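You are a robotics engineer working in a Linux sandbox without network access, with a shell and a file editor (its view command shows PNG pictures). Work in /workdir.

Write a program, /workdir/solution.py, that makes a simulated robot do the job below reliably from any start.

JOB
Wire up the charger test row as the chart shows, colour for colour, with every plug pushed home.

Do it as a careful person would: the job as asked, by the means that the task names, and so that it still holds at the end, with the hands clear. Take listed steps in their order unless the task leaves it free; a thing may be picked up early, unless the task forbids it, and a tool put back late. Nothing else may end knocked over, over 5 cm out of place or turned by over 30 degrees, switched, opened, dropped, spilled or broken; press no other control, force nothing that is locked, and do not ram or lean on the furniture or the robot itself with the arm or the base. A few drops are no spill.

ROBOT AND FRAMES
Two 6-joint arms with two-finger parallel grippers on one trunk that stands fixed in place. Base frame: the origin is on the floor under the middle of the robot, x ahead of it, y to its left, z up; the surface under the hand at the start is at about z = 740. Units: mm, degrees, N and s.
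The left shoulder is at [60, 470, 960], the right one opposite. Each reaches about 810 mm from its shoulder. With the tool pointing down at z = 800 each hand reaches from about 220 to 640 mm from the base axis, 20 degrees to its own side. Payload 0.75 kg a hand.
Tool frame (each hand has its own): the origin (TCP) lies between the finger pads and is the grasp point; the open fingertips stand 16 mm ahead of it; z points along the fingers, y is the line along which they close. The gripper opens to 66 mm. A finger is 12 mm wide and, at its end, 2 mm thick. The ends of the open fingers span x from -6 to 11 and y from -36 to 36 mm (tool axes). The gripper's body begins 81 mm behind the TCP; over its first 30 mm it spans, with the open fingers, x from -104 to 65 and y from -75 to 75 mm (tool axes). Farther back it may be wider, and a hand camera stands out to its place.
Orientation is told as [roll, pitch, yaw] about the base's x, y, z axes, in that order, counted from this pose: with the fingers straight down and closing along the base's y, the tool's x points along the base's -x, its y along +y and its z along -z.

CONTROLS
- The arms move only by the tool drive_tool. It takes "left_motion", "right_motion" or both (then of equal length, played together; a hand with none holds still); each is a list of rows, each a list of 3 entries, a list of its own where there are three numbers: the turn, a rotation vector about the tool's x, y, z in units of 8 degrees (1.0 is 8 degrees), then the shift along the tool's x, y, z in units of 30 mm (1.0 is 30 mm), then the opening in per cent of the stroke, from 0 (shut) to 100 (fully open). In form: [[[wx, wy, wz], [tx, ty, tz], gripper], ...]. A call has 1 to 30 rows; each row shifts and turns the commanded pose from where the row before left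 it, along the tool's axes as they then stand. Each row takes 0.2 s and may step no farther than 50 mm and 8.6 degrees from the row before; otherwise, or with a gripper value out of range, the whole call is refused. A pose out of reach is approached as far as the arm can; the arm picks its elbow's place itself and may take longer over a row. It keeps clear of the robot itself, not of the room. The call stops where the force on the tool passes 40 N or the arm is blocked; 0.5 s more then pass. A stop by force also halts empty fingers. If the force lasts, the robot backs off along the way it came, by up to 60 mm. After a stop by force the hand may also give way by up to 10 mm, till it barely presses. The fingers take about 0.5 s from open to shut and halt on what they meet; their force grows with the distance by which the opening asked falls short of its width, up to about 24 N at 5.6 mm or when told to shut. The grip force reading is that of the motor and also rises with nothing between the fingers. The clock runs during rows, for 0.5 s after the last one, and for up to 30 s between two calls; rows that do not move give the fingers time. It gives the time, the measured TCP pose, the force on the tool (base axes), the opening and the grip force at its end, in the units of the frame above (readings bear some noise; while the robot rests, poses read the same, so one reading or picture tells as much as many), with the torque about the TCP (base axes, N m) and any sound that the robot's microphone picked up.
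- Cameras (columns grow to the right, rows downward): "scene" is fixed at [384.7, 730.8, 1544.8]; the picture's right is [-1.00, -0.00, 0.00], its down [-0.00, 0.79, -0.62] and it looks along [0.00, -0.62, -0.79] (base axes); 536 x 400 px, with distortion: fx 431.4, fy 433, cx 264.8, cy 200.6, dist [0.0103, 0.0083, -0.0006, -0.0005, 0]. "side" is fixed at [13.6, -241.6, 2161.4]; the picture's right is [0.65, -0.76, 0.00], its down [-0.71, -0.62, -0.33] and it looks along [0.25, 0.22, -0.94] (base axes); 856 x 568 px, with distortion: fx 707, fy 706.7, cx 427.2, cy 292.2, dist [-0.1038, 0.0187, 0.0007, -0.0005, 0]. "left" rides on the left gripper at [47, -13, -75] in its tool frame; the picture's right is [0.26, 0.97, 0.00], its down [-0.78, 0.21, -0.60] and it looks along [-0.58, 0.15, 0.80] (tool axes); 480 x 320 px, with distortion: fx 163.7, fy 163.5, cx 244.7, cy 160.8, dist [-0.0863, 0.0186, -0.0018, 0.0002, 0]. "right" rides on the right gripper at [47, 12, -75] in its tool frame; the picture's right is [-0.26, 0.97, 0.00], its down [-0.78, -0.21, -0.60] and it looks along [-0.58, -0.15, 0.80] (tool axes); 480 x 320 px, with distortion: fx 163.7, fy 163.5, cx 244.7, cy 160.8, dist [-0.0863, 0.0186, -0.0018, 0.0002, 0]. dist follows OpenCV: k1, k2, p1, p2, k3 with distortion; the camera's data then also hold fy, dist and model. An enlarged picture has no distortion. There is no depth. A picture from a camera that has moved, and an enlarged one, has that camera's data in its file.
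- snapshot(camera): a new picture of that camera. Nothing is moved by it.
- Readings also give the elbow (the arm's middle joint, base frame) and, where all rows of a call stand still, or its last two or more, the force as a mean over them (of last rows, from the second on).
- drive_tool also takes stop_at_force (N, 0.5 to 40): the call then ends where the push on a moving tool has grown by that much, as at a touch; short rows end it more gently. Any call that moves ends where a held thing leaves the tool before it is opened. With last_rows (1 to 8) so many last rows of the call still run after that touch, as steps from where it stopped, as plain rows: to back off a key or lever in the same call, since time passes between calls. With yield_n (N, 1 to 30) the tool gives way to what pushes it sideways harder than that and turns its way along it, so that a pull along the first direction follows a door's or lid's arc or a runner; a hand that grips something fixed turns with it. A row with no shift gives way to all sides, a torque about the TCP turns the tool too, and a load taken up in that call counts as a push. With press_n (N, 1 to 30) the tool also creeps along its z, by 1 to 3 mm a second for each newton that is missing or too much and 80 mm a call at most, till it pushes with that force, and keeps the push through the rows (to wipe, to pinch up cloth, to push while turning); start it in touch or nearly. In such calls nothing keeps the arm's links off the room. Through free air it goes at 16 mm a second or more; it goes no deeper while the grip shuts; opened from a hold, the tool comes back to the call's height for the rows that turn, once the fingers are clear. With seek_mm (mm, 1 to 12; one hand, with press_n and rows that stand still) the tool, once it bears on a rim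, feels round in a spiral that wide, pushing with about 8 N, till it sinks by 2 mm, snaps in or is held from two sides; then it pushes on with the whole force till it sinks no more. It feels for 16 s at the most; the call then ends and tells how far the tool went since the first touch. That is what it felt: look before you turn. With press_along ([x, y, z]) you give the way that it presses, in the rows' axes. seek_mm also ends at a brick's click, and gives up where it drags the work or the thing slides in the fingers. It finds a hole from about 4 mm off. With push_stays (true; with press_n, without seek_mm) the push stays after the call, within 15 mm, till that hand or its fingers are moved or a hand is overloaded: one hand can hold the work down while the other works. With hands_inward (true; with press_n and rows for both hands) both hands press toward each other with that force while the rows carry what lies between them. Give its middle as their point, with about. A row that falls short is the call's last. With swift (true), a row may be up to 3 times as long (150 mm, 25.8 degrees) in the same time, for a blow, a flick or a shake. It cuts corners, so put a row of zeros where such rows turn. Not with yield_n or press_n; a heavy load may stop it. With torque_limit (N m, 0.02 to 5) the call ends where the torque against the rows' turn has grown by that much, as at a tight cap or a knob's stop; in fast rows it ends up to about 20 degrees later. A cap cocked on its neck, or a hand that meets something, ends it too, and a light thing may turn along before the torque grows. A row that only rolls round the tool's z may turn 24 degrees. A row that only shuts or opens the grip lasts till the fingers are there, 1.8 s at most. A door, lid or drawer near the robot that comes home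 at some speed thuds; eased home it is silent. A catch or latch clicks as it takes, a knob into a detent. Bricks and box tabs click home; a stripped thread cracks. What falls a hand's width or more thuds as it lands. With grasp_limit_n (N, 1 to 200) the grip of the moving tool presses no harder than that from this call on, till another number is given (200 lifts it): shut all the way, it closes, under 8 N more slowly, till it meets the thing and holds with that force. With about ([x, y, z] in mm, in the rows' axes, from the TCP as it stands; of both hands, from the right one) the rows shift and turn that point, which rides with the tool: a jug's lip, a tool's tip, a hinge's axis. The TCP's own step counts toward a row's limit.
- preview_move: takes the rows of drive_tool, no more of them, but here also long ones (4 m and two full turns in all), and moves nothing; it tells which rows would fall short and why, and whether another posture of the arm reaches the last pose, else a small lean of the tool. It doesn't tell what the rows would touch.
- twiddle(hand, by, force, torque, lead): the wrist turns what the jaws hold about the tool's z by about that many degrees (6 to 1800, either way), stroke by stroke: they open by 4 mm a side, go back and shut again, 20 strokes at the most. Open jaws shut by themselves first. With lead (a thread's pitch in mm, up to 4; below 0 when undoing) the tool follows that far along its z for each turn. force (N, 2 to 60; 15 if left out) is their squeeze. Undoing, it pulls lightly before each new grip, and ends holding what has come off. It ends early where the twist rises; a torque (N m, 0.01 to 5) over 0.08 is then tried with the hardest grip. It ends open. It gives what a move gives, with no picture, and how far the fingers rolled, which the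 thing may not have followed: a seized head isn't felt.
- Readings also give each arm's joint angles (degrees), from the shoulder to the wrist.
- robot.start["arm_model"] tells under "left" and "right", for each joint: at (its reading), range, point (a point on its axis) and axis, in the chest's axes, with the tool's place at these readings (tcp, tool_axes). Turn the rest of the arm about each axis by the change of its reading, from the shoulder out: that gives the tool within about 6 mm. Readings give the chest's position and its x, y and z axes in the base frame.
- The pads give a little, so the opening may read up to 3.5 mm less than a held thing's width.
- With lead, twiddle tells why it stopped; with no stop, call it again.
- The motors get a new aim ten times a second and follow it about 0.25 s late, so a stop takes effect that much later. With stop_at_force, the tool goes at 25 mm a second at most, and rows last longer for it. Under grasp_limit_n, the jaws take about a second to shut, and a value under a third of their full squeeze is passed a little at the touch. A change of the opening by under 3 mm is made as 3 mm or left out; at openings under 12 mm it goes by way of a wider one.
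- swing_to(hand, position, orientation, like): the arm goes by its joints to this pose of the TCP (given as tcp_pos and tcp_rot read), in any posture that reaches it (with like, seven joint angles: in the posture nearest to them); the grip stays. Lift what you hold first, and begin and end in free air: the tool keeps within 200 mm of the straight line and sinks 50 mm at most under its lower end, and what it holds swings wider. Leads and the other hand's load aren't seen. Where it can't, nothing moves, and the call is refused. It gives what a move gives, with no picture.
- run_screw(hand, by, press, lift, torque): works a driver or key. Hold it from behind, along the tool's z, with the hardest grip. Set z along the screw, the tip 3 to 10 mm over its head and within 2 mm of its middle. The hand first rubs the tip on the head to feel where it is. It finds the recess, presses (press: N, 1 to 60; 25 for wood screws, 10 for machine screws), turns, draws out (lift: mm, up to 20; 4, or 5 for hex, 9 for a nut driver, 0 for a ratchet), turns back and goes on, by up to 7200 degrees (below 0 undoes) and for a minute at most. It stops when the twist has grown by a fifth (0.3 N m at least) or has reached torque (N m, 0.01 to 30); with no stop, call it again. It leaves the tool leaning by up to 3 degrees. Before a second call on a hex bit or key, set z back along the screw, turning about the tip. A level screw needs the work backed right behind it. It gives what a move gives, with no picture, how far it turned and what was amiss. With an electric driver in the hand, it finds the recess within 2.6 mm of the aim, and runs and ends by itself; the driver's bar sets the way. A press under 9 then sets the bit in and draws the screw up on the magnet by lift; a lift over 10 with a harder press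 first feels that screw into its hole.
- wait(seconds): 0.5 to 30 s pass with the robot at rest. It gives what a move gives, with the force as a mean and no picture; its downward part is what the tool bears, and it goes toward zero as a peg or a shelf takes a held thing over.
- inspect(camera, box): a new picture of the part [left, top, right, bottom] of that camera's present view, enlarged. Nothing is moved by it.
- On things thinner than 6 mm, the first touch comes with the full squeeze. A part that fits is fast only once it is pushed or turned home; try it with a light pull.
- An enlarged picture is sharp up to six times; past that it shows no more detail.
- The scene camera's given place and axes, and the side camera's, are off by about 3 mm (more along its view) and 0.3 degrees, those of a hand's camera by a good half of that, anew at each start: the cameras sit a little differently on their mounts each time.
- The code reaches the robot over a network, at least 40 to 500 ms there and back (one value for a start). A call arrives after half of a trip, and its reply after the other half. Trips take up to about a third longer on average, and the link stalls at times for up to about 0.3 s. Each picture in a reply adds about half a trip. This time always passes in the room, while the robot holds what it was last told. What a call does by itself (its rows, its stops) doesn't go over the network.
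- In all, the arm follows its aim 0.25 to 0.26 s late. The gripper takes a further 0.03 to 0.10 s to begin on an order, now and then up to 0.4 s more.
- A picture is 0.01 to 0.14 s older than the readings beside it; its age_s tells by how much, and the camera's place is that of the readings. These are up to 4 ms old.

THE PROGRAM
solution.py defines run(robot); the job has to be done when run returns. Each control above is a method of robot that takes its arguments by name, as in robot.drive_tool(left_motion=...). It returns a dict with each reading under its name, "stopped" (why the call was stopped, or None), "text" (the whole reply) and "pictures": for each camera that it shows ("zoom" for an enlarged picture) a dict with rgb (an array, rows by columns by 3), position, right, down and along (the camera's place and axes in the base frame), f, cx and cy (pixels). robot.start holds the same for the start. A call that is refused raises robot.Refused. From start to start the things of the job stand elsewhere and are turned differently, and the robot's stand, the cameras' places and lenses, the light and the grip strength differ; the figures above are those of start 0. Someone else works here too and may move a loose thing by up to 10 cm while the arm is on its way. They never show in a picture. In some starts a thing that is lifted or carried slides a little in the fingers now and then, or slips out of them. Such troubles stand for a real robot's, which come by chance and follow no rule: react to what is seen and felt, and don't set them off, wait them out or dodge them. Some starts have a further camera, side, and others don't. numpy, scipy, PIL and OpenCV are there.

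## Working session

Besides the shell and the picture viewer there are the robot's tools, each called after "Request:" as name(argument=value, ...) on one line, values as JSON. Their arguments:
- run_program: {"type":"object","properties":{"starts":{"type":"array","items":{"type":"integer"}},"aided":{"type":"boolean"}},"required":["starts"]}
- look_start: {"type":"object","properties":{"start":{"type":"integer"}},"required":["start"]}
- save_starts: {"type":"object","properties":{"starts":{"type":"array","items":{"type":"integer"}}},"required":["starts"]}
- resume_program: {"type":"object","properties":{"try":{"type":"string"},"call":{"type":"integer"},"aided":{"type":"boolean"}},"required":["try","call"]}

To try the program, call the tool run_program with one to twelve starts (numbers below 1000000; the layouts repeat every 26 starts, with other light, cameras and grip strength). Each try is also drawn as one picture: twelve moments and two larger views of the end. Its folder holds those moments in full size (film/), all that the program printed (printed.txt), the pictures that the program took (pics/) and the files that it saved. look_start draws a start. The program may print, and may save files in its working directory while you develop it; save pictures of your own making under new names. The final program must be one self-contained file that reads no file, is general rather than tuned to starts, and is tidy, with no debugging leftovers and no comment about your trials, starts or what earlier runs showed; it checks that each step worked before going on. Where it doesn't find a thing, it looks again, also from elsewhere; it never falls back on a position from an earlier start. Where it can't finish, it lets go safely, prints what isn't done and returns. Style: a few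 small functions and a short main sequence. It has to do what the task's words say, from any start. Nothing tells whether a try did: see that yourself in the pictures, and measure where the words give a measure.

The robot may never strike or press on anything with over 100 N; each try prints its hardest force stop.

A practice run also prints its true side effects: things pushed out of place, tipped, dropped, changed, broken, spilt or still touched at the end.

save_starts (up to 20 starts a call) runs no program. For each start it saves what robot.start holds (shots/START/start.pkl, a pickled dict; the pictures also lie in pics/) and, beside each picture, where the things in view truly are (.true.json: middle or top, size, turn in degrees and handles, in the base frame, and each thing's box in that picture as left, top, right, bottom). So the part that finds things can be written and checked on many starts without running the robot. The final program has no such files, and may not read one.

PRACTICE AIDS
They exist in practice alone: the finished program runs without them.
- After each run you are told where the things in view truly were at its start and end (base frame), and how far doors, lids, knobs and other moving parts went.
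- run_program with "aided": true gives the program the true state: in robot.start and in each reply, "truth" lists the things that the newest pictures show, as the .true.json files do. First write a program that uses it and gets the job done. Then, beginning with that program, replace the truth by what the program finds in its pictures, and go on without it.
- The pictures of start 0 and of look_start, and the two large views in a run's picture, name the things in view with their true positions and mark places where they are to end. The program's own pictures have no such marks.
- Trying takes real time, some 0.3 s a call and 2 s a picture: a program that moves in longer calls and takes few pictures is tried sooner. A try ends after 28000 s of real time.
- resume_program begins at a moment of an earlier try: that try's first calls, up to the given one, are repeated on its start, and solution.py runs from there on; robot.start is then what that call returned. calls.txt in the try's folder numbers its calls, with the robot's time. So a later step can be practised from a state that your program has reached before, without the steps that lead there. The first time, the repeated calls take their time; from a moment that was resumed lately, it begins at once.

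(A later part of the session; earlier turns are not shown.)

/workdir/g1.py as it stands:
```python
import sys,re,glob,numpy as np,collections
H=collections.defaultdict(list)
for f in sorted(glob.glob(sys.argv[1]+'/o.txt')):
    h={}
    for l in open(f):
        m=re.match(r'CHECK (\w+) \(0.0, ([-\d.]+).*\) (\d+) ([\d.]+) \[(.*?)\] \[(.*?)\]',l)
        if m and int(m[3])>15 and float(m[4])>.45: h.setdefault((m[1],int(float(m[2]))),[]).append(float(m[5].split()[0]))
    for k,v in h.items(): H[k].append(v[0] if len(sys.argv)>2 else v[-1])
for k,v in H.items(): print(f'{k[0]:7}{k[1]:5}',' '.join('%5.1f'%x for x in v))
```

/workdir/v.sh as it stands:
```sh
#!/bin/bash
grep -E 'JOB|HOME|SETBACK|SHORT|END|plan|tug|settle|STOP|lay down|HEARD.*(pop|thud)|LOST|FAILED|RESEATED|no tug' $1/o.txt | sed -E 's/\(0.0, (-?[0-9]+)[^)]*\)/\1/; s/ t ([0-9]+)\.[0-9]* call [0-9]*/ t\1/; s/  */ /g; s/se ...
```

Request:
run_program(starts=[42,43,51,45,82,83,84,85,86,87,88,89])

```text
start 42: the program ran to its end; ended at 2080 s after 1327 calls; force stops 8, the hardest at 40 N; side effects: none; picture: runs/037_start42/film.png
truly, at the start (base frame, mm): red lead middle [485.0, 193.0, 743.0]; red plug middle [526.0, 351.0, 746.0], turned -16.0 degrees; red plug middle [442.0, 35.0, 746.0], turned 162.0 degrees; yellow lead middle [331.0, -337.0, 743.0]; yellow plug middle [333.0, -170.0, 746.0], turned -1.0 degrees; yellow plug middle [326.0, -505.0, 746.0], turned 175.0 degrees; green lead middle [394.0, -123.0, 743.0]; green plug middle [472.0, 182.0, 746.0], turned -15.0 degrees; green plug middle [316.0, -427.0, 746.0], turned 173.0 degrees; black lead middle [372.0, -68.0, 745.0]; black plug middle [409.0, 126.0, 746.0], turned -8.0 degrees; black plug middle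 [306.0, -254.0, 747.0], turned 148.0 degrees; blue lead middle [252.0, -161.0, 742.0]; blue plug middle [257.0, 155.0, 746.0], turned -1.0 degrees; blue plug middle [247.0, -476.0, 746.0], turned 179.0 degrees; white lead middle [397.0, 126.0, 743.0]
truly, at the end (base frame, mm): red lead middle [413.0, 168.0, 758.0]; red plug middle [489.0, 94.0, 774.0], turned -96.0 degrees; red plug middle [502.0, 219.0, 770.0], turned -96.0 degrees; yellow lead middle [393.0, -13.0, 758.0]; yellow plug middle [485.0, 54.0, 774.0], turned -94.0 degrees; yellow plug middle [469.0, -97.0, 770.0], turned -96.0 degrees; green lead middle [335.0, -185.0, 752.0]; green plug middle [436.0, -413.0, 771.0], turned -97.0 degrees; green plug middle [481.0, 15.0, 774.0], turned -96.0 degrees; black lead middle [379.0, -106.0, 757.0]; black plug middle [456.0, -224.0, 774.0], turned -96.0 degrees; black plug middle [477.0, -25.0, 774.0], turned -97.0 degrees; blue lead middle [353.0, -41.0, 761.0]; blue plug middle [496.0, 165.0, 808.0], turned -95.0 degrees; blue plug middle [451.0, -263.0, 774.0], turned -97.0 degrees; white lead middle [376.0, -214.0, 771.0]

start 43: the program ran to its end; ended at 2638 s after 1638 calls; force stops 5, the hardest at 41 N; side effects: none; picture: runs/037_start43/film.png
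truly, at the start (base frame, mm): red lead middle [471.0, 199.0, 744.0]; red plug middle [446.0, 360.0, 747.0], turned 6.0 degrees; red plug middle [519.0, 45.0, 746.0], turned -153.0 degrees; yellow lead middle [356.0, -262.0, 743.0]; yellow plug middle [371.0, -94.0, 746.0], turned -6.0 degrees; yellow plug middle [343.0, -429.0, 746.0], turned 175.0 degrees; green lead middle [375.0, -47.0, 742.0]; green plug middle [363.0, 268.0, 746.0], turned 1.0 degrees; green plug middle [381.0, -362.0, 746.0], turned -178.0 degrees; black lead middle [457.0, -52.0, 743.0]; black plug middle [517.0, 138.0, 746.0], turned -17.0 degrees; black plug middle [397.0, -241.0, 746.0], turned 163.0 degrees; blue lead middle [293.0, -118.0, 742.0]; blue plug middle [310.0, 197.0, 746.0], turned -3.0 degrees; blue plug middle [276.0, -433.0, 746.0], turned 177.0 degrees; white lead middle [443.0, 254.0, 743.0]
truly, at the end (base frame, mm): red lead middle [462.0, 217.0, 759.0]; red plug middle [538.0, 144.0, 774.0], turned -93.0 degrees; red plug middle [552.0, 269.0, 770.0], turned -96.0 degrees; yellow lead middle [444.0, 35.0, 756.0]; yellow plug middle [519.0, -48.0, 770.0], turned -94.0 degrees; yellow plug middle [535.0, 105.0, 774.0], turned -96.0 degrees; green lead middle [385.0, -138.0, 757.0]; green plug middle [486.0, -364.0, 770.0], turned -92.0 degrees; green plug middle [531.0, 65.0, 774.0], turned 84.0 degrees; black lead middle [423.0, -64.0, 756.0]; black plug middle [506.0, -174.0, 774.0], turned -96.0 degrees; black plug middle [527.0, 25.0, 774.0], turned -96.0 degrees; blue lead middle [402.0, 11.0, 761.0]; blue plug middle [546.0, 215.0, 808.0], turned -95.0 degrees; blue plug middle [501.0, -214.0, 774.0], turned -97.0 degrees; white lead middle [426.0, -167.0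, 769.0]

start 51: the program ran to its end; ended at 2779 s after 1730 calls; force stops 16, the hardest at 40 N; side effects: none; picture: runs/037_start51/film.png
truly, at the start (base frame, mm): red lead middle [471.0, 219.0, 744.0]; red plug middle [486.0, 381.0, 746.0], turned 0.0 degrees; red plug middle [430.0, 62.0, 746.0], turned 160.0 degrees; yellow lead middle [365.0, -228.0, 743.0]; yellow plug middle [367.0, -60.0, 746.0], turned -1.0 degrees; yellow plug middle [363.0, -396.0, 746.0], turned 179.0 degrees; green lead middle [332.0, 6.0, 742.0]; green plug middle [352.0, 321.0, 746.0], turned -3.0 degrees; green plug middle [313.0, -309.0, 746.0], turned 177.0 degrees; black lead middle [501.0, 6.0, 743.0]; black plug middle [523.0, 203.0, 746.0], turned -7.0 degrees; black plug middle [473.0, -190.0, 746.0], turned 172.0 degrees; blue lead middle [267.0, 38.0, 742.0]; blue plug middle [304.0, 351.0, 746.0], turned -7.0 degrees; blue plug middle [229.0, -275.0, 746.0], turned 173.0 degrees; white lead middle [460.0, 130.0, 743.0]
truly, at the end (base frame, mm): red lead middle [477.0, 274.0, 758.0]; red plug middle [539.0, 194.0, 774.0], turned -95.0 degrees; red plug middle [552.0, 319.0, 769.0], turned -96.0 degrees; yellow lead middle [444.0, 92.0, 759.0]; yellow plug middle [519.0, 4.0, 770.0], turned -99.0 degrees; yellow plug middle [535.0, 155.0, 774.0], turned -95.0 degrees; green lead middle [385.0, -87.0, 752.0]; green plug middle [531.0, 115.0, 774.0], turned -95.0 degrees; green plug middle [486.0, -313.0, 770.0], turned -97.0 degrees; black lead middle [483.0, -55.0, 779.0]; black plug middle [503.0, -124.0, 775.0], turned -24.0 degrees; black plug middle [526.0, 74.0, 774.0], turned -93.0 degrees; blue lead middle [403.0, 65.0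, 761.0]; blue plug middle [546.0, 265.0, 808.0], turned -95.0 degrees; blue plug middle [501.0, -163.0, 775.0], turned -97.0 degrees; white lead middle [427.0, -111.0, 768.0]

start 45: the program ran to its end; ended at 2018 s after 1294 calls; force stops 8, the hardest at 40 N; side effects: none; picture: runs/037_start45/film.png
truly, at the start (base frame, mm): red lead middle [500.0, 148.0, 743.0]; red plug middle [546.0, 304.0, 746.0], turned -16.0 degrees; red plug middle [453.0, -9.0, 746.0], turned 164.0 degrees; yellow lead middle [443.0, -343.0, 743.0]; yellow plug middle [423.0, -176.0, 746.0], turned 7.0 degrees; yellow plug middle [463.0, -510.0, 746.0], turned -173.0 degrees; green lead middle [356.0, -177.0, 742.0]; green plug middle [330.0, 136.0, 746.0], turned 5.0 degrees; green plug middle [375.0, -492.0, 746.0], turned -176.0 degrees; black lead middle [485.0, -57.0, 743.0]; black plug middle [523.0, 138.0, 746.0], turned -16.0 degrees; black plug middle [461.0, -254.0, 746.0], turned 174.0 degrees; blue lead middle [300.0, 89.0, 742.0]; blue plug middle [326.0, 403.0, 746.0], turned -5.0 degrees; blue plug middle [274.0, -225.0, 746.0], turned 175.0 degrees; white lead middle [405.0, 216.0, 743.0]
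truly, at the end (base frame, mm): red lead middle [463.0, 219.0, 755.0]; red plug middle [552.0, 269.0, 769.0], turned -96.0 degrees; red plug middle [539.0, 144.0, 773.0], turned -96.0 degrees; yellow lead middle [444.0, 45.0, 762.0]; yellow plug middle [535.0, 104.0, 774.0], turned -94.0 degrees; yellow plug middle [518.0, -47.0, 770.0], turned -98.0 degrees; green lead middle [384.0, -141.0, 752.0]; green plug middle [486.0, -363.0, 769.0], turned -97.0 degrees; green plug middle [531.0, 65.0, 774.0], turned -95.0 degrees; black lead middle [421.0, -67.0, 758.0]; black plug middle [506.0, -174.0, 774.0], turned -96.0 degrees; black plug middle [526.0, 25.0, 774.0], turned -94.0 degrees; blue lead middle [403.0, 12.0, 761.0]; blue plug middle [546.0, 215.0, 808.0], turned -95.0 degrees; blue plug middle [501.0, -213.0, 774.0], turned -97.0 degrees; white lead middle [427.0, -165.0, 768.0]

start 82: the program ran to its end; ended at 3254 s after 1989 calls; force stops 20, the hardest at 40 N; side effects: none; picture: runs/037_start82/film.png
truly, at the start (base frame, mm): red lead middle [483.0, 133.0, 743.0]; red plug middle [499.0, 295.0, 746.0], turned -7.0 degrees; red plug middle [483.0, -29.0, 746.0], turned -176.0 degrees; yellow lead middle [336.0, -267.0, 744.0]; yellow plug middle [319.0, -100.0, 746.0], turned 6.0 degrees; yellow plug middle [345.0, -435.0, 746.0], turned 179.0 degrees; green lead middle [387.0, 6.0, 742.0]; green plug middle [462.0, 313.0, 746.0], turned -13.0 degrees; green plug middle [312.0, -298.0, 746.0], turned 178.0 degrees; black lead middle [405.0, -23.0, 744.0]; black plug middle [284.0, 129.0, 746.0], turned 48.0 degrees; black plug middle [470.0, -207.0, 746.0], turned -174.0 degrees; blue lead middle [292.0, -54.0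, 742.0]; blue plug middle [354.0, 255.0, 746.0], turned -11.0 degrees; blue plug middle [230.0, -363.0, 746.0], turned 169.0 degrees; white lead middle [473.0, 262.0, 744.0]
truly, at the end (base frame, mm): red lead middle [462.0, 218.0, 758.0]; red plug middle [538.0, 145.0, 774.0], turned -95.0 degrees; red plug middle [552.0, 269.0, 770.0], turned -96.0 degrees; yellow lead middle [444.0, 38.0, 758.0]; yellow plug middle [519.0, -47.0, 769.0], turned -97.0 degrees; yellow plug middle [535.0, 105.0, 774.0], turned -95.0 degrees; green lead middle [399.0, -144.0, 758.0]; green plug middle [486.0, -363.0, 770.0], turned -99.0 degrees; green plug middle [531.0, 65.0, 774.0], turned 38.0 degrees; black lead middle [422.0, -66.0, 755.0]; black plug middle [505.0, -173.0, 774.0], turned -96.0 degrees; black plug middle [527.0, 25.0, 774.0], turned -94.0 degrees; blue lead middle [411.0, 4.0, 761.0]; blue plug middle [501.0, -213.0, 774.0], turned -97.0 degrees; blue plug middle [546.0, 215.0, 808.0], turned -95.0 degrees; white lead middle [425.0, -170.0, 766.0]

start 83: the program ran to its end; ended at 2299 s after 1424 calls; force stops 5, the hardest at 40 N; side effects: none; picture: runs/037_start83/film.png
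truly, at the start (base frame, mm): red lead middle [517.0, 317.0, 743.0]; red plug middle [527.0, 479.0, 746.0], turned -4.0 degrees; red plug middle [507.0, 154.0, 746.0], turned 176.0 degrees; yellow lead middle [388.0, -183.0, 743.0]; yellow plug middle [375.0, -15.0, 746.0], turned 4.0 degrees; yellow plug middle [401.0, -350.0, 746.0], turned -176.0 degrees; green lead middle [345.0, 39.0, 742.0]; green plug middle [435.0, 342.0, 746.0], turned -19.0 degrees; green plug middle [268.0, -267.0, 746.0], turned 166.0 degrees; black lead middle [402.0, 35.0, 743.0]; black plug middle [409.0, 234.0, 746.0], turned -4.0 degrees; black plug middle [398.0, -163.0, 746.0], turned 179.0 degrees; blue lead middle [267.0, 99.0, 742.0]; blue plug middle [310.0, 411.0, 746.0], turned -8.0 degrees; blue plug middle [224.0, -214.0, 746.0], turned 172.0 degrees; white lead middle [405.0, 328.0, 743.0]
truly, at the end (base frame, mm): red lead middle [463.0, 369.0, 757.0]; red plug middle [539.0, 295.0, 774.0], turned -96.0 degrees; red plug middle [552.0, 419.0, 770.0], turned -97.0 degrees; yellow lead middle [444.0, 189.0, 759.0]; yellow plug middle [535.0, 255.0, 774.0], turned -96.0 degrees; yellow plug middle [519.0, 103.0, 770.0], turned -97.0 degrees; green lead middle [385.0, 13.0, 751.0]; green plug middle [531.0, 215.0, 773.0], turned -95.0 degrees; green plug middle [486.0, -213.0, 770.0], turned -97.0 degrees; black lead middle [422.0, 70.0, 761.0]; black plug middle [526.0, 175.0, 774.0], turned -95.0 degrees; black plug middle [505.0, -23.0, 774.0], turned -98.0 degrees; blue lead middle [404.0, 157.0, 763.0]; blue plug middle [546.0, 365.0, 808.0], turned -96.0 degrees; blue plug middle [501.0, -63.0, 775.0], turned -97.0 degrees; white lead middle [424.0, -16.0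, 777.0]

start 84: the program ran to its end; ended at 2566 s after 1465 calls; force stops 1, the hardest at 40 N; side effects: none; picture: runs/037_start84/film.png
truly, at the start (base frame, mm): red lead middle [477.0, 196.0, 743.0]; red plug middle [524.0, 350.0, 746.0], turned -10.0 degrees; red plug middle [386.0, 65.0, 746.0], turned 133.0 degrees; yellow lead middle [391.0, -219.0, 744.0]; yellow plug middle [458.0, -65.0, 749.0], turned -26.0 degrees; yellow plug middle [338.0, -378.0, 746.0], turned 165.0 degrees; green lead middle [287.0, -46.0, 742.0]; green plug middle [319.0, 268.0, 746.0], turned -6.0 degrees; green plug middle [256.0, -360.0, 746.0], turned 174.0 degrees; black lead middle [447.0, -79.0, 743.0]; black plug middle [447.0, 119.0, 750.0], turned 5.0 degrees; black plug middle [429.0, -276.0, 746.0], turned 172.0 degrees; blue lead middle [230.0, -144.0, 742.0]; blue plug middle [263.0, 170.0, 746.0], turned -6.0 degrees; blue plug middle [198.0, -457.0, 746.0], turned 174.0 degrees; white lead middle [406.0, 113.0, 743.0]
truly, at the end (base frame, mm): red lead middle [413.0, 168.0, 758.0]; red plug middle [489.0, 95.0, 774.0], turned -95.0 degrees; red plug middle [502.0, 219.0, 770.0], turned -96.0 degrees; yellow lead middle [393.0, -12.0, 758.0]; yellow plug middle [469.0, -97.0, 769.0], turned -97.0 degrees; yellow plug middle [484.0, 54.0, 774.0], turned -93.0 degrees; green lead middle [335.0, -187.0, 751.0]; green plug middle [481.0, 15.0, 774.0], turned -95.0 degrees; green plug middle [436.0, -413.0, 770.0], turned -96.0 degrees; black lead middle [371.0, -113.0, 758.0]; black plug middle [477.0, -25.0, 774.0], turned -150.0 degrees; black plug middle [456.0, -223.0, 774.0], turned 15.0 degrees; blue lead middle [354.0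, -35.0, 761.0]; blue plug middle [451.0, -263.0, 774.0], turned -97.0 degrees; blue plug middle [496.0, 165.0, 808.0], turned -96.0 degrees; white lead middle [376.0, -215.0, 770.0]

start 85: the program ran to its end; ended at 3147 s after 1852 calls; force stops 7, the hardest at 40 N; side effects: none; picture: runs/037_start85/film.png
truly, at the start (base frame, mm): red lead middle [543.0, 336.0, 743.0]; red plug middle [610.0, 484.0, 746.0], turned -29.0 degrees; red plug middle [485.0, 183.0, 746.0], turned 158.0 degrees; yellow lead middle [396.0, -243.0, 743.0]; yellow plug middle [479.0, -97.0, 746.0], turned -31.0 degrees; yellow plug middle [317.0, -391.0, 746.0], turned 151.0 degrees; green lead middle [383.0, 33.0, 743.0]; green plug middle [455.0, 333.0, 746.0], turned 0.0 degrees; green plug middle [307.0, -268.0, 746.0], turned 174.0 degrees; black lead middle [416.0, 74.0, 743.0]; black plug middle [440.0, 270.0, 746.0], turned -10.0 degrees; black plug middle [400.0, -124.0, 746.0], turned 178.0 degrees; blue lead middle [337.0, 99.0, 743.0]; blue plug middle [319.0, 412.0, 746.0], turned 5.0 degrees; blue plug middle [374.0, -212.0, 746.0], turned -172.0 degrees; white lead middle [393.0, 318.0, 743.0]
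truly, at the end (base frame, mm): red lead middle [463.0, 319.0, 760.0]; red plug middle [539.0, 245.0, 774.0], turned -96.0 degrees; red plug middle [552.0, 369.0, 770.0], turned -97.0 degrees; yellow lead middle [444.0, 138.0, 757.0]; yellow plug middle [535.0, 205.0, 774.0], turned -96.0 degrees; yellow plug middle [519.0, 53.0, 770.0], turned -95.0 degrees; green lead middle [386.0, -32.0, 751.0]; green plug middle [486.0, -263.0, 770.0], turned -97.0 degrees; green plug middle [531.0, 165.0, 774.0], turned -96.0 degrees; black lead middle [421.0, 32.0, 756.0]; black plug middle [506.0, -73.0, 774.0], turned -96.0 degrees; black plug middle [526.0, 125.0, 774.0], turned -96.0 degrees; blue lead middle [404.0, 109.0, 761.0]; blue plug middle [501.0, -113.0, 775.0], turned -97.0 degrees; blue plug middle [546.0, 315.0, 808.0], turned -96.0 degrees; white lead middle [431.0, -80.0, 770.0]

start 86: the program ran to its end; ended at 2216 s after 1378 calls; force stops 10, the hardest at 40 N; side effects: none; picture: runs/037_start86/film.png
truly, at the start (base frame, mm): red lead middle [470.0, 149.0, 743.0]; red plug middle [497.0, 310.0, 746.0], turned -8.0 degrees; red plug middle [442.0, -11.0, 746.0], turned 171.0 degrees; yellow lead middle [349.0, -304.0, 743.0]; yellow plug middle [371.0, -137.0, 746.0], turned -7.0 degrees; yellow plug middle [328.0, -471.0, 746.0], turned 173.0 degrees; green lead middle [316.0, -89.0, 742.0]; green plug middle [362.0, 223.0, 746.0], turned -9.0 degrees; green plug middle [264.0, -401.0, 746.0], turned 171.0 degrees; black lead middle [402.0, -14.0, 743.0]; black plug middle [423.0, 183.0, 749.0], turned -6.0 degrees; black plug middle [382.0, -212.0, 746.0], turned 174.0 degrees; blue lead middle [317.0, 94.0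, 742.0]; blue plug middle [352.0, 408.0, 746.0], turned -6.0 degrees; blue plug middle [280.0, -219.0, 746.0], turned 172.0 degrees; white lead middle [453.0, 257.0, 743.0]
truly, at the end (base frame, mm): red lead middle [462.0, 218.0, 760.0]; red plug middle [552.0, 269.0, 771.0], turned -95.0 degrees; red plug middle [539.0, 144.0, 773.0], turned -96.0 degrees; yellow lead middle [445.0, 38.0, 756.0]; yellow plug middle [519.0, -47.0, 770.0], turned -96.0 degrees; yellow plug middle [535.0, 105.0, 774.0], turned -96.0 degrees; green lead middle [385.0, -136.0, 752.0]; green plug middle [531.0, 65.0, 774.0], turned -96.0 degrees; green plug middle [486.0, -363.0, 771.0], turned -97.0 degrees; black lead middle [421.0, -71.0, 757.0]; black plug middle [506.0, -173.0, 774.0], turned -97.0 degrees; black plug middle [527.0, 25.0, 774.0], turned -95.0 degrees; blue lead middle [404.0, 13.0, 762.0]; blue plug middle [546.0, 215.0, 808.0], turned -95.0 degrees; blue plug middle [501.0, -214.0, 775.0], turned -96.0 degrees; white lead middle [426.0, -166.0, 771.0]

start 87: the program ran to its end; ended at 2504 s after 1542 calls; force stops 7, the hardest at 40 N; side effects: none; picture: runs/037_start87/film.png
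truly, at the start (base frame, mm): red lead middle [473.0, 357.0, 743.0]; red plug middle [481.0, 520.0, 746.0], turned -3.0 degrees; red plug middle [464.0, 194.0, 746.0], turned 177.0 degrees; yellow lead middle [355.0, -152.0, 743.0]; yellow plug middle [337.0, 15.0, 746.0], turned 8.0 degrees; yellow plug middle [370.0, -319.0, 746.0], turned -175.0 degrees; green lead middle [339.0, 58.0, 742.0]; green plug middle [328.0, 371.0, 746.0], turned -4.0 degrees; green plug middle [343.0, -257.0, 746.0], turned -179.0 degrees; black lead middle [419.0, 164.0, 743.0]; black plug middle [416.0, 361.0, 746.0], turned 11.0 degrees; black plug middle [397.0, -33.0, 746.0], turned 172.0 degrees; blue lead middle [340.0, 243.0, 743.0]; blue plug middle [397.0, 552.0, 746.0], turned -13.0 degrees; blue plug middle [269.0, -63.0, 746.0], turned 168.0 degrees; white lead middle [421.0, 264.0, 743.0]
truly, at the end (base frame, mm): red lead middle [461.0, 359.0, 764.0]; red plug middle [539.0, 294.0, 774.0], turned -96.0 degrees; red plug middle [552.0, 419.0, 770.0], turned -96.0 degrees; yellow lead middle [442.0, 179.0, 759.0]; yellow plug middle [519.0, 102.0, 770.0], turned -95.0 degrees; yellow plug middle [535.0, 254.0, 774.0], turned -93.0 degrees; green lead middle [387.0, 17.0, 752.0]; green plug middle [531.0, 215.0, 774.0], turned -95.0 degrees; green plug middle [486.0, -213.0, 770.0], turned -97.0 degrees; black lead middle [423.0, 83.0, 754.0]; black plug middle [506.0, -24.0, 774.0], turned -96.0 degrees; black plug middle [527.0, 175.0, 774.0], turned -95.0 degrees; blue lead middle [405.0, 160.0, 760.0]; blue plug middle [546.0, 365.0, 808.0], turned -95.0 degrees; blue plug middle [501.0, -63.0, 774.0], turned -97.0 degrees; white lead middle [424.0, -18.0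, 777.0]

start 88: the program ran to its end; ended at 3950 s after 2017 calls; force stops 10, the hardest at 40 N; side effects: none; picture: runs/037_start88/film.png
truly, at the start (base frame, mm): red lead middle [441.0, 304.0, 743.0]; red plug middle [474.0, 463.0, 746.0], turned -12.0 degrees; red plug middle [408.0, 144.0, 746.0], turned 168.0 degrees; yellow lead middle [254.0, -107.0, 743.0]; yellow plug middle [315.0, 50.0, 746.0], turned -19.0 degrees; yellow plug middle [186.0, -261.0, 746.0], turned 155.0 degrees; green lead middle [332.0, 65.0, 743.0]; green plug middle [409.0, 371.0, 746.0], turned -14.0 degrees; green plug middle [256.0, -241.0, 746.0], turned 166.0 degrees; black lead middle [346.0, 135.0, 743.0]; black plug middle [360.0, 330.0, 746.0], turned -10.0 degrees; black plug middle [328.0, -61.0, 746.0], turned 164.0 degrees; blue lead middle [254.0, 145.0, 742.0]; blue plug middle [298.0, 457.0, 746.0], turned -8.0 degrees; blue plug middle [209.0, -167.0, 746.0], turned 172.0 degrees; white lead middle [322.0, 352.0, 743.0]
truly, at the end (base frame, mm): red lead middle [412.0, 369.0, 759.0]; red plug middle [502.0, 419.0, 770.0], turned -96.0 degrees; red plug middle [489.0, 294.0, 774.0], turned 79.0 degrees; yellow lead middle [394.0, 187.0, 760.0]; yellow plug middle [469.0, 102.0, 770.0], turned -96.0 degrees; yellow plug middle [485.0, 255.0, 774.0], turned -95.0 degrees; green lead middle [338.0, 22.0, 750.0]; green plug middle [481.0, 215.0, 774.0], turned -95.0 degrees; green plug middle [436.0, -213.0, 770.0], turned -97.0 degrees; black lead middle [377.0, 93.0, 756.0]; black plug middle [456.0, -23.0, 774.0], turned -97.0 degrees; black plug middle [477.0, 176.0, 774.0], turned -97.0 degrees; blue lead middle [353.0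, 163.0, 761.0]; blue plug middle [496.0, 365.0, 808.0], turned -96.0 degrees; blue plug middle [451.0, -64.0, 774.0], turned -96.0 degrees; white lead middle [375.0, -18.0, 769.0]

start 89: the program ran to its end; ended at 7771 s after 5191 calls; force stops 23, the hardest at 45 N; side effects: none; picture: runs/037_start89/film.png
truly, at the start (base frame, mm): red lead middle [475.0, 325.0, 744.0]; red plug middle [519.0, 482.0, 746.0], turned -16.0 degrees; red plug middle [424.0, 171.0, 747.0], turned 159.0 degrees; yellow lead middle [326.0, -187.0, 743.0]; yellow plug middle [323.0, -19.0, 746.0], turned 1.0 degrees; yellow plug middle [329.0, -355.0, 746.0], turned -179.0 degrees; green lead middle [310.0, 2.0, 742.0]; green plug middle [370.0, 312.0, 746.0], turned -11.0 degrees; green plug middle [250.0, -308.0, 746.0], turned 169.0 degrees; black lead middle [358.0, -14.0, 743.0]; black plug middle [369.0, 185.0, 746.0], turned -3.0 degrees; black plug middle [347.0, -212.0, 746.0], turned 177.0 degrees; blue lead middle [225.0, 46.0, 742.0]; blue plug middle [268.0, 359.0, 746.0], turned -8.0 degrees; blue plug middle [182.0, -266.0, 746.0], turned 172.0 degrees; white lead middle [441.0, 228.0, 743.0]
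truly, at the end (base frame, mm): red lead middle [410.0, 316.0, 767.0]; red plug middle [502.0, 369.0, 770.0], turned -96.0 degrees; red plug middle [489.0, 245.0, 774.0], turned -96.0 degrees; yellow lead middle [392.0, 130.0, 764.0]; yellow plug middle [485.0, 204.0, 774.0], turned -29.0 degrees; yellow plug middle [469.0, 53.0, 770.0], turned 103.0 degrees; green lead middle [318.0, -52.0, 751.0]; green plug middle [481.0, 165.0, 774.0], turned -95.0 degrees; green plug middle [358.0, -282.0, 748.0], turned -125.0 degrees; black lead middle [372.0, 33.0, 757.0]; black plug middle [456.0, -73.0, 774.0], turned 85.0 degrees; black plug middle [476.0, 125.0, 774.0], turned -94.0 degrees; blue lead middle [264.0, 219.0, 754.0]; blue plug middle [294.0, 91.0, 746.0], turned -65.0 degrees; blue plug middle [496.0, 316.0, 808.0], turned -97.0 degrees; white lead middle [299.0, -135.0, 745.0]
Not done: 1 plug(s) of the green lead are not home.
Not done: 1 plug(s) of the blue lead are not home.
Not done: 2 plug(s) of the white lead are not home.
Not done: 2 plug(s) of the orange lead are not home.
```

```bash
cd /workdir; tail -qn1 runs/037_*/o.txt | cut -c1-200; python3 g1.py 'runs/037*'; grep -n -E 'HOME|RESEATED|HEARD (pop|thud)|LOST|CHECK black \(0.0, -99' runs/037_start51/o.txt | cut -c1-150 | tail -32
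```

```text
    [d270] map {'red': 0, 'yellow': 0, 'green': 0, 'black': 0, 'blue': 0, 'white': 0, 'orange': 0}
    [d325] map {'red': 0, 'yellow': 0, 'green': 0, 'black': 0, 'blue': 0, 'white': 0, 'orange': 0}
    [d260] map {'red': 0, 'yellow': 0, 'green': 0, 'black': 0, 'blue': 0, 'white': 0, 'orange': 0}
    [d324] map {'red': 0, 'yellow': 0, 'green': 0, 'black': 0, 'blue': 0, 'white': 0, 'orange': 0}
    [d417] map {'red': 0, 'yellow': 0, 'green': 0, 'black': 0, 'blue': 0, 'white': 0, 'orange': 0}
    [d302] map {'red': 2, 'yellow': 0, 'green': 0, 'black': 0, 'blue': 0, 'white': 0, 'orange': 0}
    [d346] map {'red': 0, 'yellow': 0, 'green': 0, 'black': 0, 'blue': 1, 'white': 0, 'orange': 0}
    [d335] map {'red': 0, 'yellow': 1, 'green': 0, 'black': 0, 'blue': 0, 'white': 0, 'orange': 0}
    [d238] map {'red': 0, 'yellow': 0, 'green': 0, 'black': 0, 'blue': 0, 'white': 0, 'orange': 0}
    [d323] map {'red': 0, 'yellow': 0, 'green': 0, 'black': 0, 'blue': 1, 'white': 0, 'orange': 0}
    [d474] map {'red': 0, 'yellow': 0, 'green': 0, 'black': 0, 'blue': 0, 'white': 0, 'orange': 1}
    [d1026] map {'red': 0, 'yellow': 0, 'green': 1, 'black': 0, 'blue': 1, 'white': 3, 'orange': 2}
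red      346  -0.1  -0.4  -0.1  -0.3  -0.2  -0.5  -0.2   0.3   0.1  -0.1  -0.4  -0.1
blue     292   0.5   0.4   0.3   0.4   0.3   0.2   0.5   0.2   0.4   0.3   0.5
red      219  -0.2  -0.4  -0.3   0.0  -0.4   0.1  -0.1   0.0   0.1   0.1  -0.4  -0.2
yellow   179  -0.5  -0.5   0.0  -0.4  -0.4  -0.1  -0.8  -0.3   0.1  -0.4  -0.1
green    139  -0.4   0.0   0.0  -0.1   0.2  -0.2   0.1  -0.1   0.0  -0.2  -0.1
black     99   0.4  -0.5   0.1  -0.1   0.2  -0.5   0.2  -0.5   0.1  -0.2  -0.1  -0.2
yellow    27  -0.3  -0.2  -0.1   0.2  -0.7   0.3  -0.4   0.1   0.1   0.3  -0.2
white    -27   0.2   0.0   0.0  -1.1  -0.5  -0.3  -0.0   0.2  -0.0  -0.6   0.4
black    -99  -0.0  -0.1  -0.1  -1.0  -0.4  -0.5  -0.3  -0.3  -0.0  -0.3  -0.2
blue    -139   0.0   0.2   0.1   0.1   0.2   0.4   0.1   0.3   0.1   0.4   0.3
white   -179  -0.2  -0.2  -0.0  -0.4  -0.4  -0.3   0.0  -0.1  -0.0  -0.3  -0.1
orange  -219   0.0  -0.3   0.3  -0.0   0.1  -0.5  -0.4   0.1   0.0   0.4  -0.6
green   -292  -0.4  -0.2  -0.5  -0.2  -0.3  -0.2  -0.2  -0.1  -0.1  -0.2  -0.2
orange  -346   0.2   0.5   0.3   0.3  -0.1   0.2   0.3   0.5   0.3   0.4   0.1
130:HOME orange (0.0, -219.5, 33.9)
180:HOME orange (0.0, -346.0, 68.0)
285:HOME white (0.0, -179.5, 33.9)
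348:HOME white (0.0, -27.0, 68.0)
417:HOME red (0.0, 219.5, 33.9)
466:HOME red (0.0, 346.0, 29.9)
670:HOME black (0.0, 99.5, 33.9)
761:HOME black (0.0, -99.5, 33.9)
860:  HEARD pop, pop left 1560.5
870:LOST red (0.0, 346.0, 29.9) False
877:LOST red (0.0, 219.5, 33.9) False
884:CHECK black (0.0, -99.5, 33.9) 40 0.75 [-1.58 -0.25  1.54] [ 5.8  1.  -0.3]
887:CHECK black (0.0, -99.5, 33.9) 46 0.74 [-0.43 -0.6   0.  ] [ 0.2 -1.5  0.7]
893:LOST orange (0.0, -219.5, 33.9) -1.3
917:RESEATED orange (0.0, -219.5, 33.9)
981:HOME yellow (0.0, 179.5, 33.9)
1101:HOME yellow (0.0, 27.0, 29.9)
1178:HOME red (0.0, 219.5, 33.9)
1225:HOME red (0.0, 346.0, 29.9)
1304:HOME green (0.0, -292.0, 29.9)
1355:HOME green (0.0, 139.5, 33.9)
1429:HOME blue (0.0, 292.0, 68.0)
1537:HOME blue (0.0, -139.5, 33.9)
1544:CHECK black (0.0, -99.5, 33.9) 47 0.85 [-2.65 -1.09  1.8 ] [7.4 0.4 0.8]
1547:CHECK black (0.0, -99.5, 33.9) 49 0.79 [-1.83 -1.44 -0.08] [-0.1 -0.6  1.4]
1548:LOST black (0.0, -99.5, 33.9) -1.8
1559:LOST white (0.0, -27.0, 68.0) -1.1
1589:RESEATED white (0.0, -27.0, 68.0)
1612:RESEATED black (0.0, -99.5, 33.9)
1619:CHECK black (0.0, -99.5, 33.9) 42 0.78 [-1.94 -0.57  1.37] [4.7 1.2 0.2]
1622:CHECK black (0.0, -99.5, 33.9) 47 0.76 [-0.98 -1.07  0.21] [-0.4 -0.2  1. ]
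```

```bash
cd /workdir && cat w.sh; grep -E 'HOME|RESEATED|HEARD (pop|thud)|LOST|^JOB|SETBACK|  tug' runs/037_start89/o.txt | sed -E 's/\(0.0, ([-0-9.]+), [0-9.]+\)/\1/; s/ +/ /g' | cut -c1-150 | head -150
```

```text
#!/bin/bash
# only the steps that are not a plain direct insertion
./v.sh $1 400 | grep -E '\||LOST|END' | sed -E "s/ \('HOIST', '([LR])', '([^']*)'\)/ H\1\2/; s/ None#/#/" | sed 's/None None inf None/NONE/; s/SETBACK outer/SB/; s/another lead has come up with the plug/SNAG/; s/something is under the fingers/UNDER/; s/the fingers have not[a-z ]*/MISS/; s/ (\([0-9]*\), \(-\?[0-9]*\)) r/ r/; s/STOP force/F/g; s/lay down/lay/; s/insert \([LR]\) [0-9]/ins \1/; s/stage \([LR]\) [0-9]/stg \1/; s/ tw -\?[0-9]$//; s/ cl 0 0//; s/ r -\?[0-4]\([ |]\)/\1/; s/tug [a-z]* /tug /' | grep -vE "${3:-ins [LR]( cl [0-9] [0-9])?\|HOME$}" | cut -c1-${2:-170}
JOB red 219.5 [-83.8 140.2 6. ] [ 0. 0. -110.] ('HOIST', 'left', '[-60. 163.4 6. ] [ 0. 0. -90.]') try 0 t 75.1 call 48
JOB red 346.0 [-108.8 523.2 6. ] [ 0. 0. 100.] None try 0 t 158.8 call 99
JOB red 346.0 [-111.8 355.2 6. ] [ 0. 0. 20.] None try 1 t 340.1 call 244
HOME red 346.0
JOB red 219.5 [-98.2 144.8 6. ] [ 0. 0. -40.] None try 1 t 406.1 call 296
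HOME red 219.5
JOB white -179.5 [-69.8 51.2 6. ] [ 0. 0. -100.] ('HOIST', 'left', '[-165.1 -261. 6. ] [ 0. 0. -100.]') try 0 t 503.9 call 364
JOB white -179.5 [-99.2 -71.2 6. ] [0. 0. 0.] None try 1 t 596.2 call 418
JOB white -179.5 [-78.2 -86.8 6. ] [ 0. 0. -40.] None try 1 t 602.8 call 421
JOB white -179.5 [-90.8 -20.2 6. ] [ 0. 0. -70.] None try 2 t 689.3 call 473
 SETBACK outer the plug is not as it was
JOB white -179.5 [-96.2 -36.8 6. ] [ 0. 0. -10.] None try 3 t 716.1 call 486
 tug white [-194.2 33.8 2.2] [ 0. 0. -78.] left 0.9855480390980547 by [-15.53 57.96 0. ]
JOB white -27.0 [-56.2 146.2 6. ] [ 0. 0. 20.] None try 0 t 793.7 call 534
JOB white -179.5 [-98.8 -23.2 6. ] [ 0. 0. -50.] None try 4 t 1021.3 call 726
JOB white -179.5 [-110.2 -69.8 6. ] [ 0. 0. -70.] None try 5 t 1095.6 call 773
JOB white -179.5 [-107.2 -95.2 6. ] [ 0. 0. -70.] None try 5 t 1099.9 call 775
 SETBACK outer something is under the fingers
JOB white -179.5 [ -99.8 -115.8 6. ] [ 0. 0. -80.] None try 6 t 1128.4 call 791
 SETBACK outer something is under the fingers
JOB yellow 27.0 [-165.8 -25.8 6. ] [ 0. 0. 100.] ('HOIST', 'left', '[-75. -42.6 6. ] [ 0. 0. -90.]') try 0 t 1144.3 call 803
JOB yellow 179.5 [-116.2 -385.2 6. ] [ 0. 0. -80.] ('HOIST', 'right', '[-192.2 161.9 6. ] [ 0. 0. 110.]') try 0 t 1157.3 call 806
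 SETBACK outer stopped in row 2 (right hand): the force on the tool passed its limit at 40 N (the readings are from after the stop); the commanded pos
JOB yellow 27.0 [-153.8 -52.8 6. ] [ 0. 0. 90.] ('HOIST', 'left', '[-75. -42.6 6. ] [ 0. 0. -90.]') try 0 t 1182.9 call 818
JOB yellow 179.5 [-74.2 368.2 6. ] [ 0. 0. 90.] None try 1 t 1296.7 call 875
JOB yellow 27.0 [-97.8 24.8 6. ] [ 0. 0. -80.] None try 1 t 1386.8 call 928
HOME yellow 27.0
JOB yellow 179.5 [-120.8 289.2 6. ] [ 0. 0. 80.] None try 2 t 1480.1 call 986
HOME yellow 179.5
JOB orange -219.5 [ -78.8 -384.8 6. ] [ 0. 0. -90.] ('HOIST', 'right', '[ -60. -159. 6.] [ 0. 0. 90.]') try 0 t 1592.7 call 1069
JOB orange -219.5 [ -72.8 -415.8 6. ] [ 0. 0. -90.] ('HOIST', 'right', '[ -60. -159. 6.] [ 0. 0. 90.]') try 0 t 1597.8 call 1071
 SETBACK outer something is under the fingers
JOB orange -219.5 [ -75.8 -414.2 6. ] [ 0. 0. -90.] ('HOIST', 'right', '[ -60. -159. 6.] [ 0. 0. 90.]') try 1 t 1615.4 call 1083
 SETBACK outer something is under the fingers
JOB orange -346.0 [ -76.2 -414.2 6. ] [ 0. 0. -90.] ('HOIST', 'right', '[ -64.5 -458. 6. ] [ 0. 0. -60.]') try 0 t 1632.2 call 1095
 SETBACK outer something is under the fingers
JOB orange -219.5 [-39.8 -47.8 6. ] [ 0. 0. 90.] ('HOIST', 'right', '[ -60. -159. 6.] [ 0. 0. 90.]') try 2 t 1650.3 call 1107
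 SETBACK outer something is under the fingers
JOB orange -219.5 [-45.8 -59.8 6. ] [ 0. 0. 90.] ('HOIST', 'right', '[ -60. -159. 6.] [ 0. 0. 90.]') try 3 t 1677.2 call 1121
 tug orange [ -65.2 -221.2 2.2] [ 0. 0. -72.] right 1.6741819119505867 by [-98.99 -98.99 0. ]
JOB black 99.5 [-109.2 -248.8 6. ] [ 0. 0. -80.] ('HOIST', 'right', '[-75. 129. 6.] [ 0. 0. 90.]') try 0 t 1750.0 call 1160
 tug black [-123.8 -189.8 2.2] [ 0. 0. -72.] right 1.0115708510080974 by [-20.71 77.27 0. ]
 SETBACK outer stopped in row 2 (right hand): the force on the tool passed its limit at 40 N (the readings are from after the stop); the commanded pos
JOB black 99.5 [-112.2 -255.8 6. ] [ 0. 0. -70.] ('HOIST', 'right', '[-75. 129. 6.] [ 0. 0. 90.]') try 1 t 1770.4 call 1171
 tug black [-141.8 -105.8 2.2] [ 0. 0. -90.] right 1.3764853564096402 by [-40. 69.28 0. ]
 SETBACK outer the fingers have not got one cord
JOB black 99.5 [ -39.8 -523.2 6. ] [ 0. 0. -110.] ('HOIST', 'right', '[-75. 129. 6.] [ 0. 0. 90.]') try 2 t 1838.7 call 1213
JOB black 99.5 [-288.2 -274.8 6. ] [ 0. 0. 80.] None try 2 t 1845.7 call 1215
JOB black -99.5 [-126.2 147.8 6. ] [ 0. 0. 80.] ('HOIST', 'left', '[-127.5 -163.1 6. ] [ 0. 0. -80.]') try 0 t 1851.6 call 1217
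 tug black [-153.8 -66.8 2.2] [ 0. 0. -72.] right 1.2279510134915907 by [ -0. -140. 0.]
 SETBACK outer stopped in row 3 (right hand): the force on the tool passed its limit at 40 N (the readings are from after the stop); the commanded pos
JOB black -99.5 [-126.2 152.2 6. ] [ 0. 0. 80.] ('HOIST', 'left', '[-127.5 -163.1 6. ] [ 0. 0. -80.]') try 1 t 1879.7 call 1228
 tug black [-138.8 -146.2 2.2] [ 0. 0. -78.] right 0.17687616745630902 by [ -36.23 -135.23 0. ]
 SETBACK outer stopped in row 2 (right hand): the force on the tool passed its limit at 40 N (the readings are from after the stop); the commanded pos
JOB black -99.5 [-128.2 150.2 6. ] [ 0. 0. 80.] ('HOIST', 'left', '[-127.5 -163.1 6. ] [ 0. 0. -80.]') try 2 t 1903.7 call 1240
 SETBACK outer the plug is not as it was
JOB black -99.5 [-128.2 150.2 6. ] [ 0. 0. 80.] ('HOIST', 'left', '[-127.5 -163.1 6. ] [ 0. 0. -80.]') try 3 t 1928.9 call 1252
 tug black [-147.8 -102.8 2.2] [ 0. 0. -90.] right 2.785378555660072 by [ -0. -140. 0.]
 SETBACK outer stopped in row 2 (right hand): the force on the tool passed its limit at 40 N (the readings are from after the stop); the commanded pos
JOB black -99.5 [-128.2 150.2 6. ] [ 0. 0. 80.] ('HOIST', 'left', '[-127.5 -163.1 6. ] [ 0. 0. -80.]') try 4 t 1955.3 call 1265
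 HEARD pop, pop left 1985.6
LOST yellow 179.5 False
LOST yellow 27.0 False
JOB black 99.5 [-200.2 224.2 6. ] [ 0. 0. 110.] None try 2 t 2068.2 call 1334
HOME black 99.5
JOB black -99.5 [-128.2 -192.8 6. ] [ 0. 0. -70.] None try 5 t 2141.3 call 1390
 SETBACK outer something is under the fingers
JOB black -99.5 [-129.8 -201.8 6. ] [ 0. 0. -70.] None try 6 t 2162.0 call 1403
 SETBACK outer something is under the fingers
JOB black 99.5 [-13. 99.5 33.9] [0. 0. 0.] ('HOIST', 'left', '[-52.5 523.1 6. ] [ 0. 0. 80.]') try 3 t 2177.8 call 1415
 HEARD pop left 2197.3
HOME black 99.5
JOB black -99.5 [-153.8 141.8 6. ] [ 0. 0. -100.] None try 8 t 2254.6 call 1470
JOB black -99.5 [-122.2 98.8 6. ] [ 0. 0. -80.] None try 9 t 2300.2 call 1502
HOME black -99.5
JOB yellow 27.0 [-140.2 -197.2 6. ] [ 0. 0. -80.] ('HOIST', 'left', '[-75. -62.6 6. ] [ 0. 0. -90.]') try 2 t 2460.1 call 1607
HOME yellow 27.0
JOB yellow 179.5 False None try 3 t 2658.4 call 1763
JOB yellow 179.5 [-125.2 236.2 6. ] [ 0. 0. 80.] None try 3 t 2665.3 call 1769
 SETBACK outer another lead has come up with the plug
JOB yellow 179.5 [-127.8 235.2 6. ] [ 0. 0. 60.] None try 4 t 2697.9 call 1794
HOME yellow 179.5
JOB orange -346.0 [ -78.8 -462.8 6. ] [ 0. 0. -50.] ('HOIST', 'right', '[ -64.3 -536.1 6. ] [ 0. 0. -80.]') try 1 t 2803.3 call 1862
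 SETBACK outer stopped in row 2 (right hand): the force on the tool passed its limit at 40 N (the readings are from after the stop); the commanded pos
JOB orange -219.5 [ -74.8 -154.8 6. ] [ 0. 0. 70.] ('HOIST', 'right', '[ -60. -139. 6.] [ 0. 0. 90.]') try 4 t 2819.8 call 1873
 SETBACK outer something is under the fingers
JOB orange -219.5 [ -66.2 -484.8 6. ] [ 0. 0. -60.] ('HOIST', 'right', '[ -60. -139. 6.] [ 0. 0. 90.]') try 5 t 2839.3 call 1885
 SETBACK outer stopped in row 2 (right hand): the force on the tool passed its limit at 40 N (the readings are from after the stop); the commanded pos
JOB orange -346.0 [ -88.8 -145.2 6. ] [ 0. 0. 70.] ('HOIST', 'right', '[ -64.3 -536.1 6. ] [ 0. 0. -80.]') try 2 t 2857.5 call 1896
 SETBACK outer something is under the fingers
JOB orange -346.0 [ -84.2 -141.8 6. ] [ 0. 0. 70.] ('HOIST', 'right', '[ -64.3 -536.1 6. ] [ 0. 0. -80.]') try 3 t 2878.2 call 1908
 tug orange [-104.2 -198.8 2.2] [ 0. 0. 78.] right 2.12916537345407 by [-30. -51.96 0. ]
 SETBACK outer the fingers have not got one cord
JOB orange -346.0 [ -66.2 -139.2 6. ] [ 0. 0. 70.] ('HOIST', 'right', '[ -64.3 -536.1 6. ] [ 0. 0. -80.]') try 4 t 2944.5 call 1950
 tug orange [-117.8 -297.8 2.2] [ 0. 0. -66.] right 2.0116120386501577 by [-50. -86.6 0. ]
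 SETBACK outer stopped in row 2 (right hand): the force on the tool passed its limit at 40 N (the readings are from after the stop); the commanded pos
JOB green 139.5 [-206.2 -337.2 6. ] [ 0. 0. -100.] ('HOIST', 'right', '[-165. 141.5 6. ] [ 0. 0. 90.]') try 0 t 2964.8 call 1961
 SETBACK outer stopped in row 2 (right hand): the force on the tool passed its limit at 40 N (the readings are from after the stop); the commanded pos
JOB green 139.5 [-198.8 -357.8 6. ] [ 0. 0. -90.] ('HOIST', 'right', '[-165. 161.5 6. ] [ 0. 0. 90.]') try 1 t 2982.1 call 1972
 SETBACK outer stopped in row 2 (right hand): the force on the tool passed its limit at 40 N (the readings are from after the stop); the commanded pos
JOB green -292.0 [-150.8 277.8 6. ] [ 0. 0. 90.] ('HOIST', 'left', '[-180. -281.5 6. ] [ 0. 0. -90.]') try 0 t 2996.4 call 1982
JOB green -292.0 [-164.2 -140.2 6. ] [ 0. 0. -40.] None try 1 t 3096.8 call 2035
JOB green -292.0 [-154.8 -169.2 6. ] [ 0. 0. -60.] None try 1 t 3100.2 call 2037
 SETBACK outer something is under the fingers
JOB green -292.0 [-159.2 -174.2 6. ] [ 0. 0. -60.] None try 2 t 3118.1 call 2050
 SETBACK outer something is under the fingers
JOB green -292.0 [-156.8 -167.2 6. ] [ 0. 0. -50.] None try 3 t 3134.1 call 2062
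 SETBACK outer something is under the fingers
JOB green -292.0 [-153.2 -161.8 6. ] [ 0. 0. -50.] None try 4 t 3149.4 call 2074
 tug green [-195.8 -104.2 2.2] [ 0. 0. -60.] right 0.22128312762732893 by [-15.53 57.96 0. ]
 SETBACK outer the fingers have not got one cord
JOB green 139.5 [-177.8 258.8 6. ] [ 0. 0. 170.] None try 2 t 3215.8 call 2117
JOB white -27.0 [-144.8 -47.8 6. ] [ 0. 0. -40.] ('HOIST', 'right', '[-178.4 85.4 6. ] [ 0. 0. 110.]') try 1 t 3299.0 call 2168
 SETBACK outer the plug is not as it was
JOB white -27.0 [-136.8 -49.2 6. ] [ 0. 0. -40.] ('HOIST', 'right', '[-178.4 85.4 6. ] [ 0. 0. 110.]') try 2 t 3319.4 call 2180
 tug white [-188.2 66.8 2.2] [ 0. 0. 42.] left 0.10416666666666666 by [-36.23 135.23 0. ]
JOB white -179.5 [-137.8 49.8 6. ] [ 0. 0. -70.] ('HOIST', 'left', '[-180. -286.3 6. ] [ 0. 0. -90.]') try 7 t 3390.4 call 2227
 tug white [-165.8 128.2 2.2] [ 0. 0. -78.] left 2.07152321632199 by [ 0. 100. 0.]
JOB blue -139.5 [-243.2 318.8 6. ] [ 0. 0. 90.] ('HOIST', 'left', '[ -56.8 -213.4 6. ] [ 0. 0. -80.]') try 0 t 3479.6 call 2280
JOB blue -139.5 [-125.2 -107.2 6. ] [ 0. 0. -70.] None try 1 t 3573.2 call 2333
JOB blue -139.5 [-113.2 -146.8 6. ] [ 0. 0. -70.] None try 1 t 3580.0 call 2336
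 SETBACK outer stopped in row 2 (right hand): the force on the tool passed its limit at 40 N (the readings are from after the stop); the commanded pos
JOB blue -139.5 [-116.2 -145.2 6. ] [ 0. 0. -70.] None try 2 t 3596.2 call 2347
 SETBACK outer something is under the fingers
JOB blue -139.5 [-114.2 -145.8 6. ] [ 0. 0. -70.] None try 3 t 3612.0 call 2359
 SETBACK outer something is under the fingers
JOB blue 292.0 [-138.8 453.8 6. ] [ 0. 0. 40.] None try 0 t 3628.6 call 2371
HOME blue 292.0
JOB blue -139.5 [-115.8 -136.8 6. ] [ 0. 0. -70.] None try 4 t 3705.7 call 2427
 tug blue [-126.8 -84.8 2.2] [ 0. 0. -72.] right 2.2312591992139357 by [-51.96 30. 0. ]
 SETBACK outer the fingers have not got one cord
JOB blue -139.5 [-117.8 -120.8 6. ] [ 0. 0. -70.] None try 5 t 3741.9 call 2449
 tug blue [-143.2 29.2 2.2] [ 0. 0. -72.] left 2.202903748425153 by [-51.96 30. 0. ]
JOB blue -139.5 [-136.8 -91.2 6. ] [ 0. 0. -60.] None try 6 t 3776.2 call 2472
 SETBACK outer something is under the fingers
JOB blue -139.5 [-135.2 -99.2 6. ] [ 0. 0. -60.] None try 8 t 3800.5 call 2487
 SETBACK outer something is under the fingers
JOB blue -139.5 [-133.8 -99.2 6. ] [ 0. 0. -60.] None try 9 t 3816.9 call 2499
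JOB blue -139.5 [-93.2 -29.2 6. ] [ 0. 0. 10.] None try 10 t 3858.9 call 2526
 SETBACK outer something is under the fingers
JOB blue -139.5 [-81.8 -18.2 6. ] [ 0. 0. 10.] None try 11 t 3880.4 call 2539
 tug blue [-158.2 -39.8 2.2] [0. 0. 0.] left 0.3615636537472407 by [-56.57 -56.57 0. ]
JOB blue -139.5 [-140.8 -75.8 6. ] [0. 0. 0.] None try 12 t 3921.8 call 2568
 SETBACK outer the fingers are empty
JOB blue -139.5 [-130.8 -69.8 6. ] [0. 0. 0.] None try 13 t 3960.7 call 2591
 tug blue [-195.8 -65.2 2.2] [ 0. 0. -12.] left 0.11969967525565772 by [-42.43 -42.43 0. ]
JOB blue -139.5 [-175.8 -126.8 6. ] [ 0. 0. -20.] None try 14 t 4004.3 call 2619
 SETBACK outer something is under the fingers
JOB blue -139.5 [-175.2 -122.8 6. ] [ 0. 0. -20.] None try 16 t 4026.9 call 2633
 SETBACK outer something is under the fingers
```

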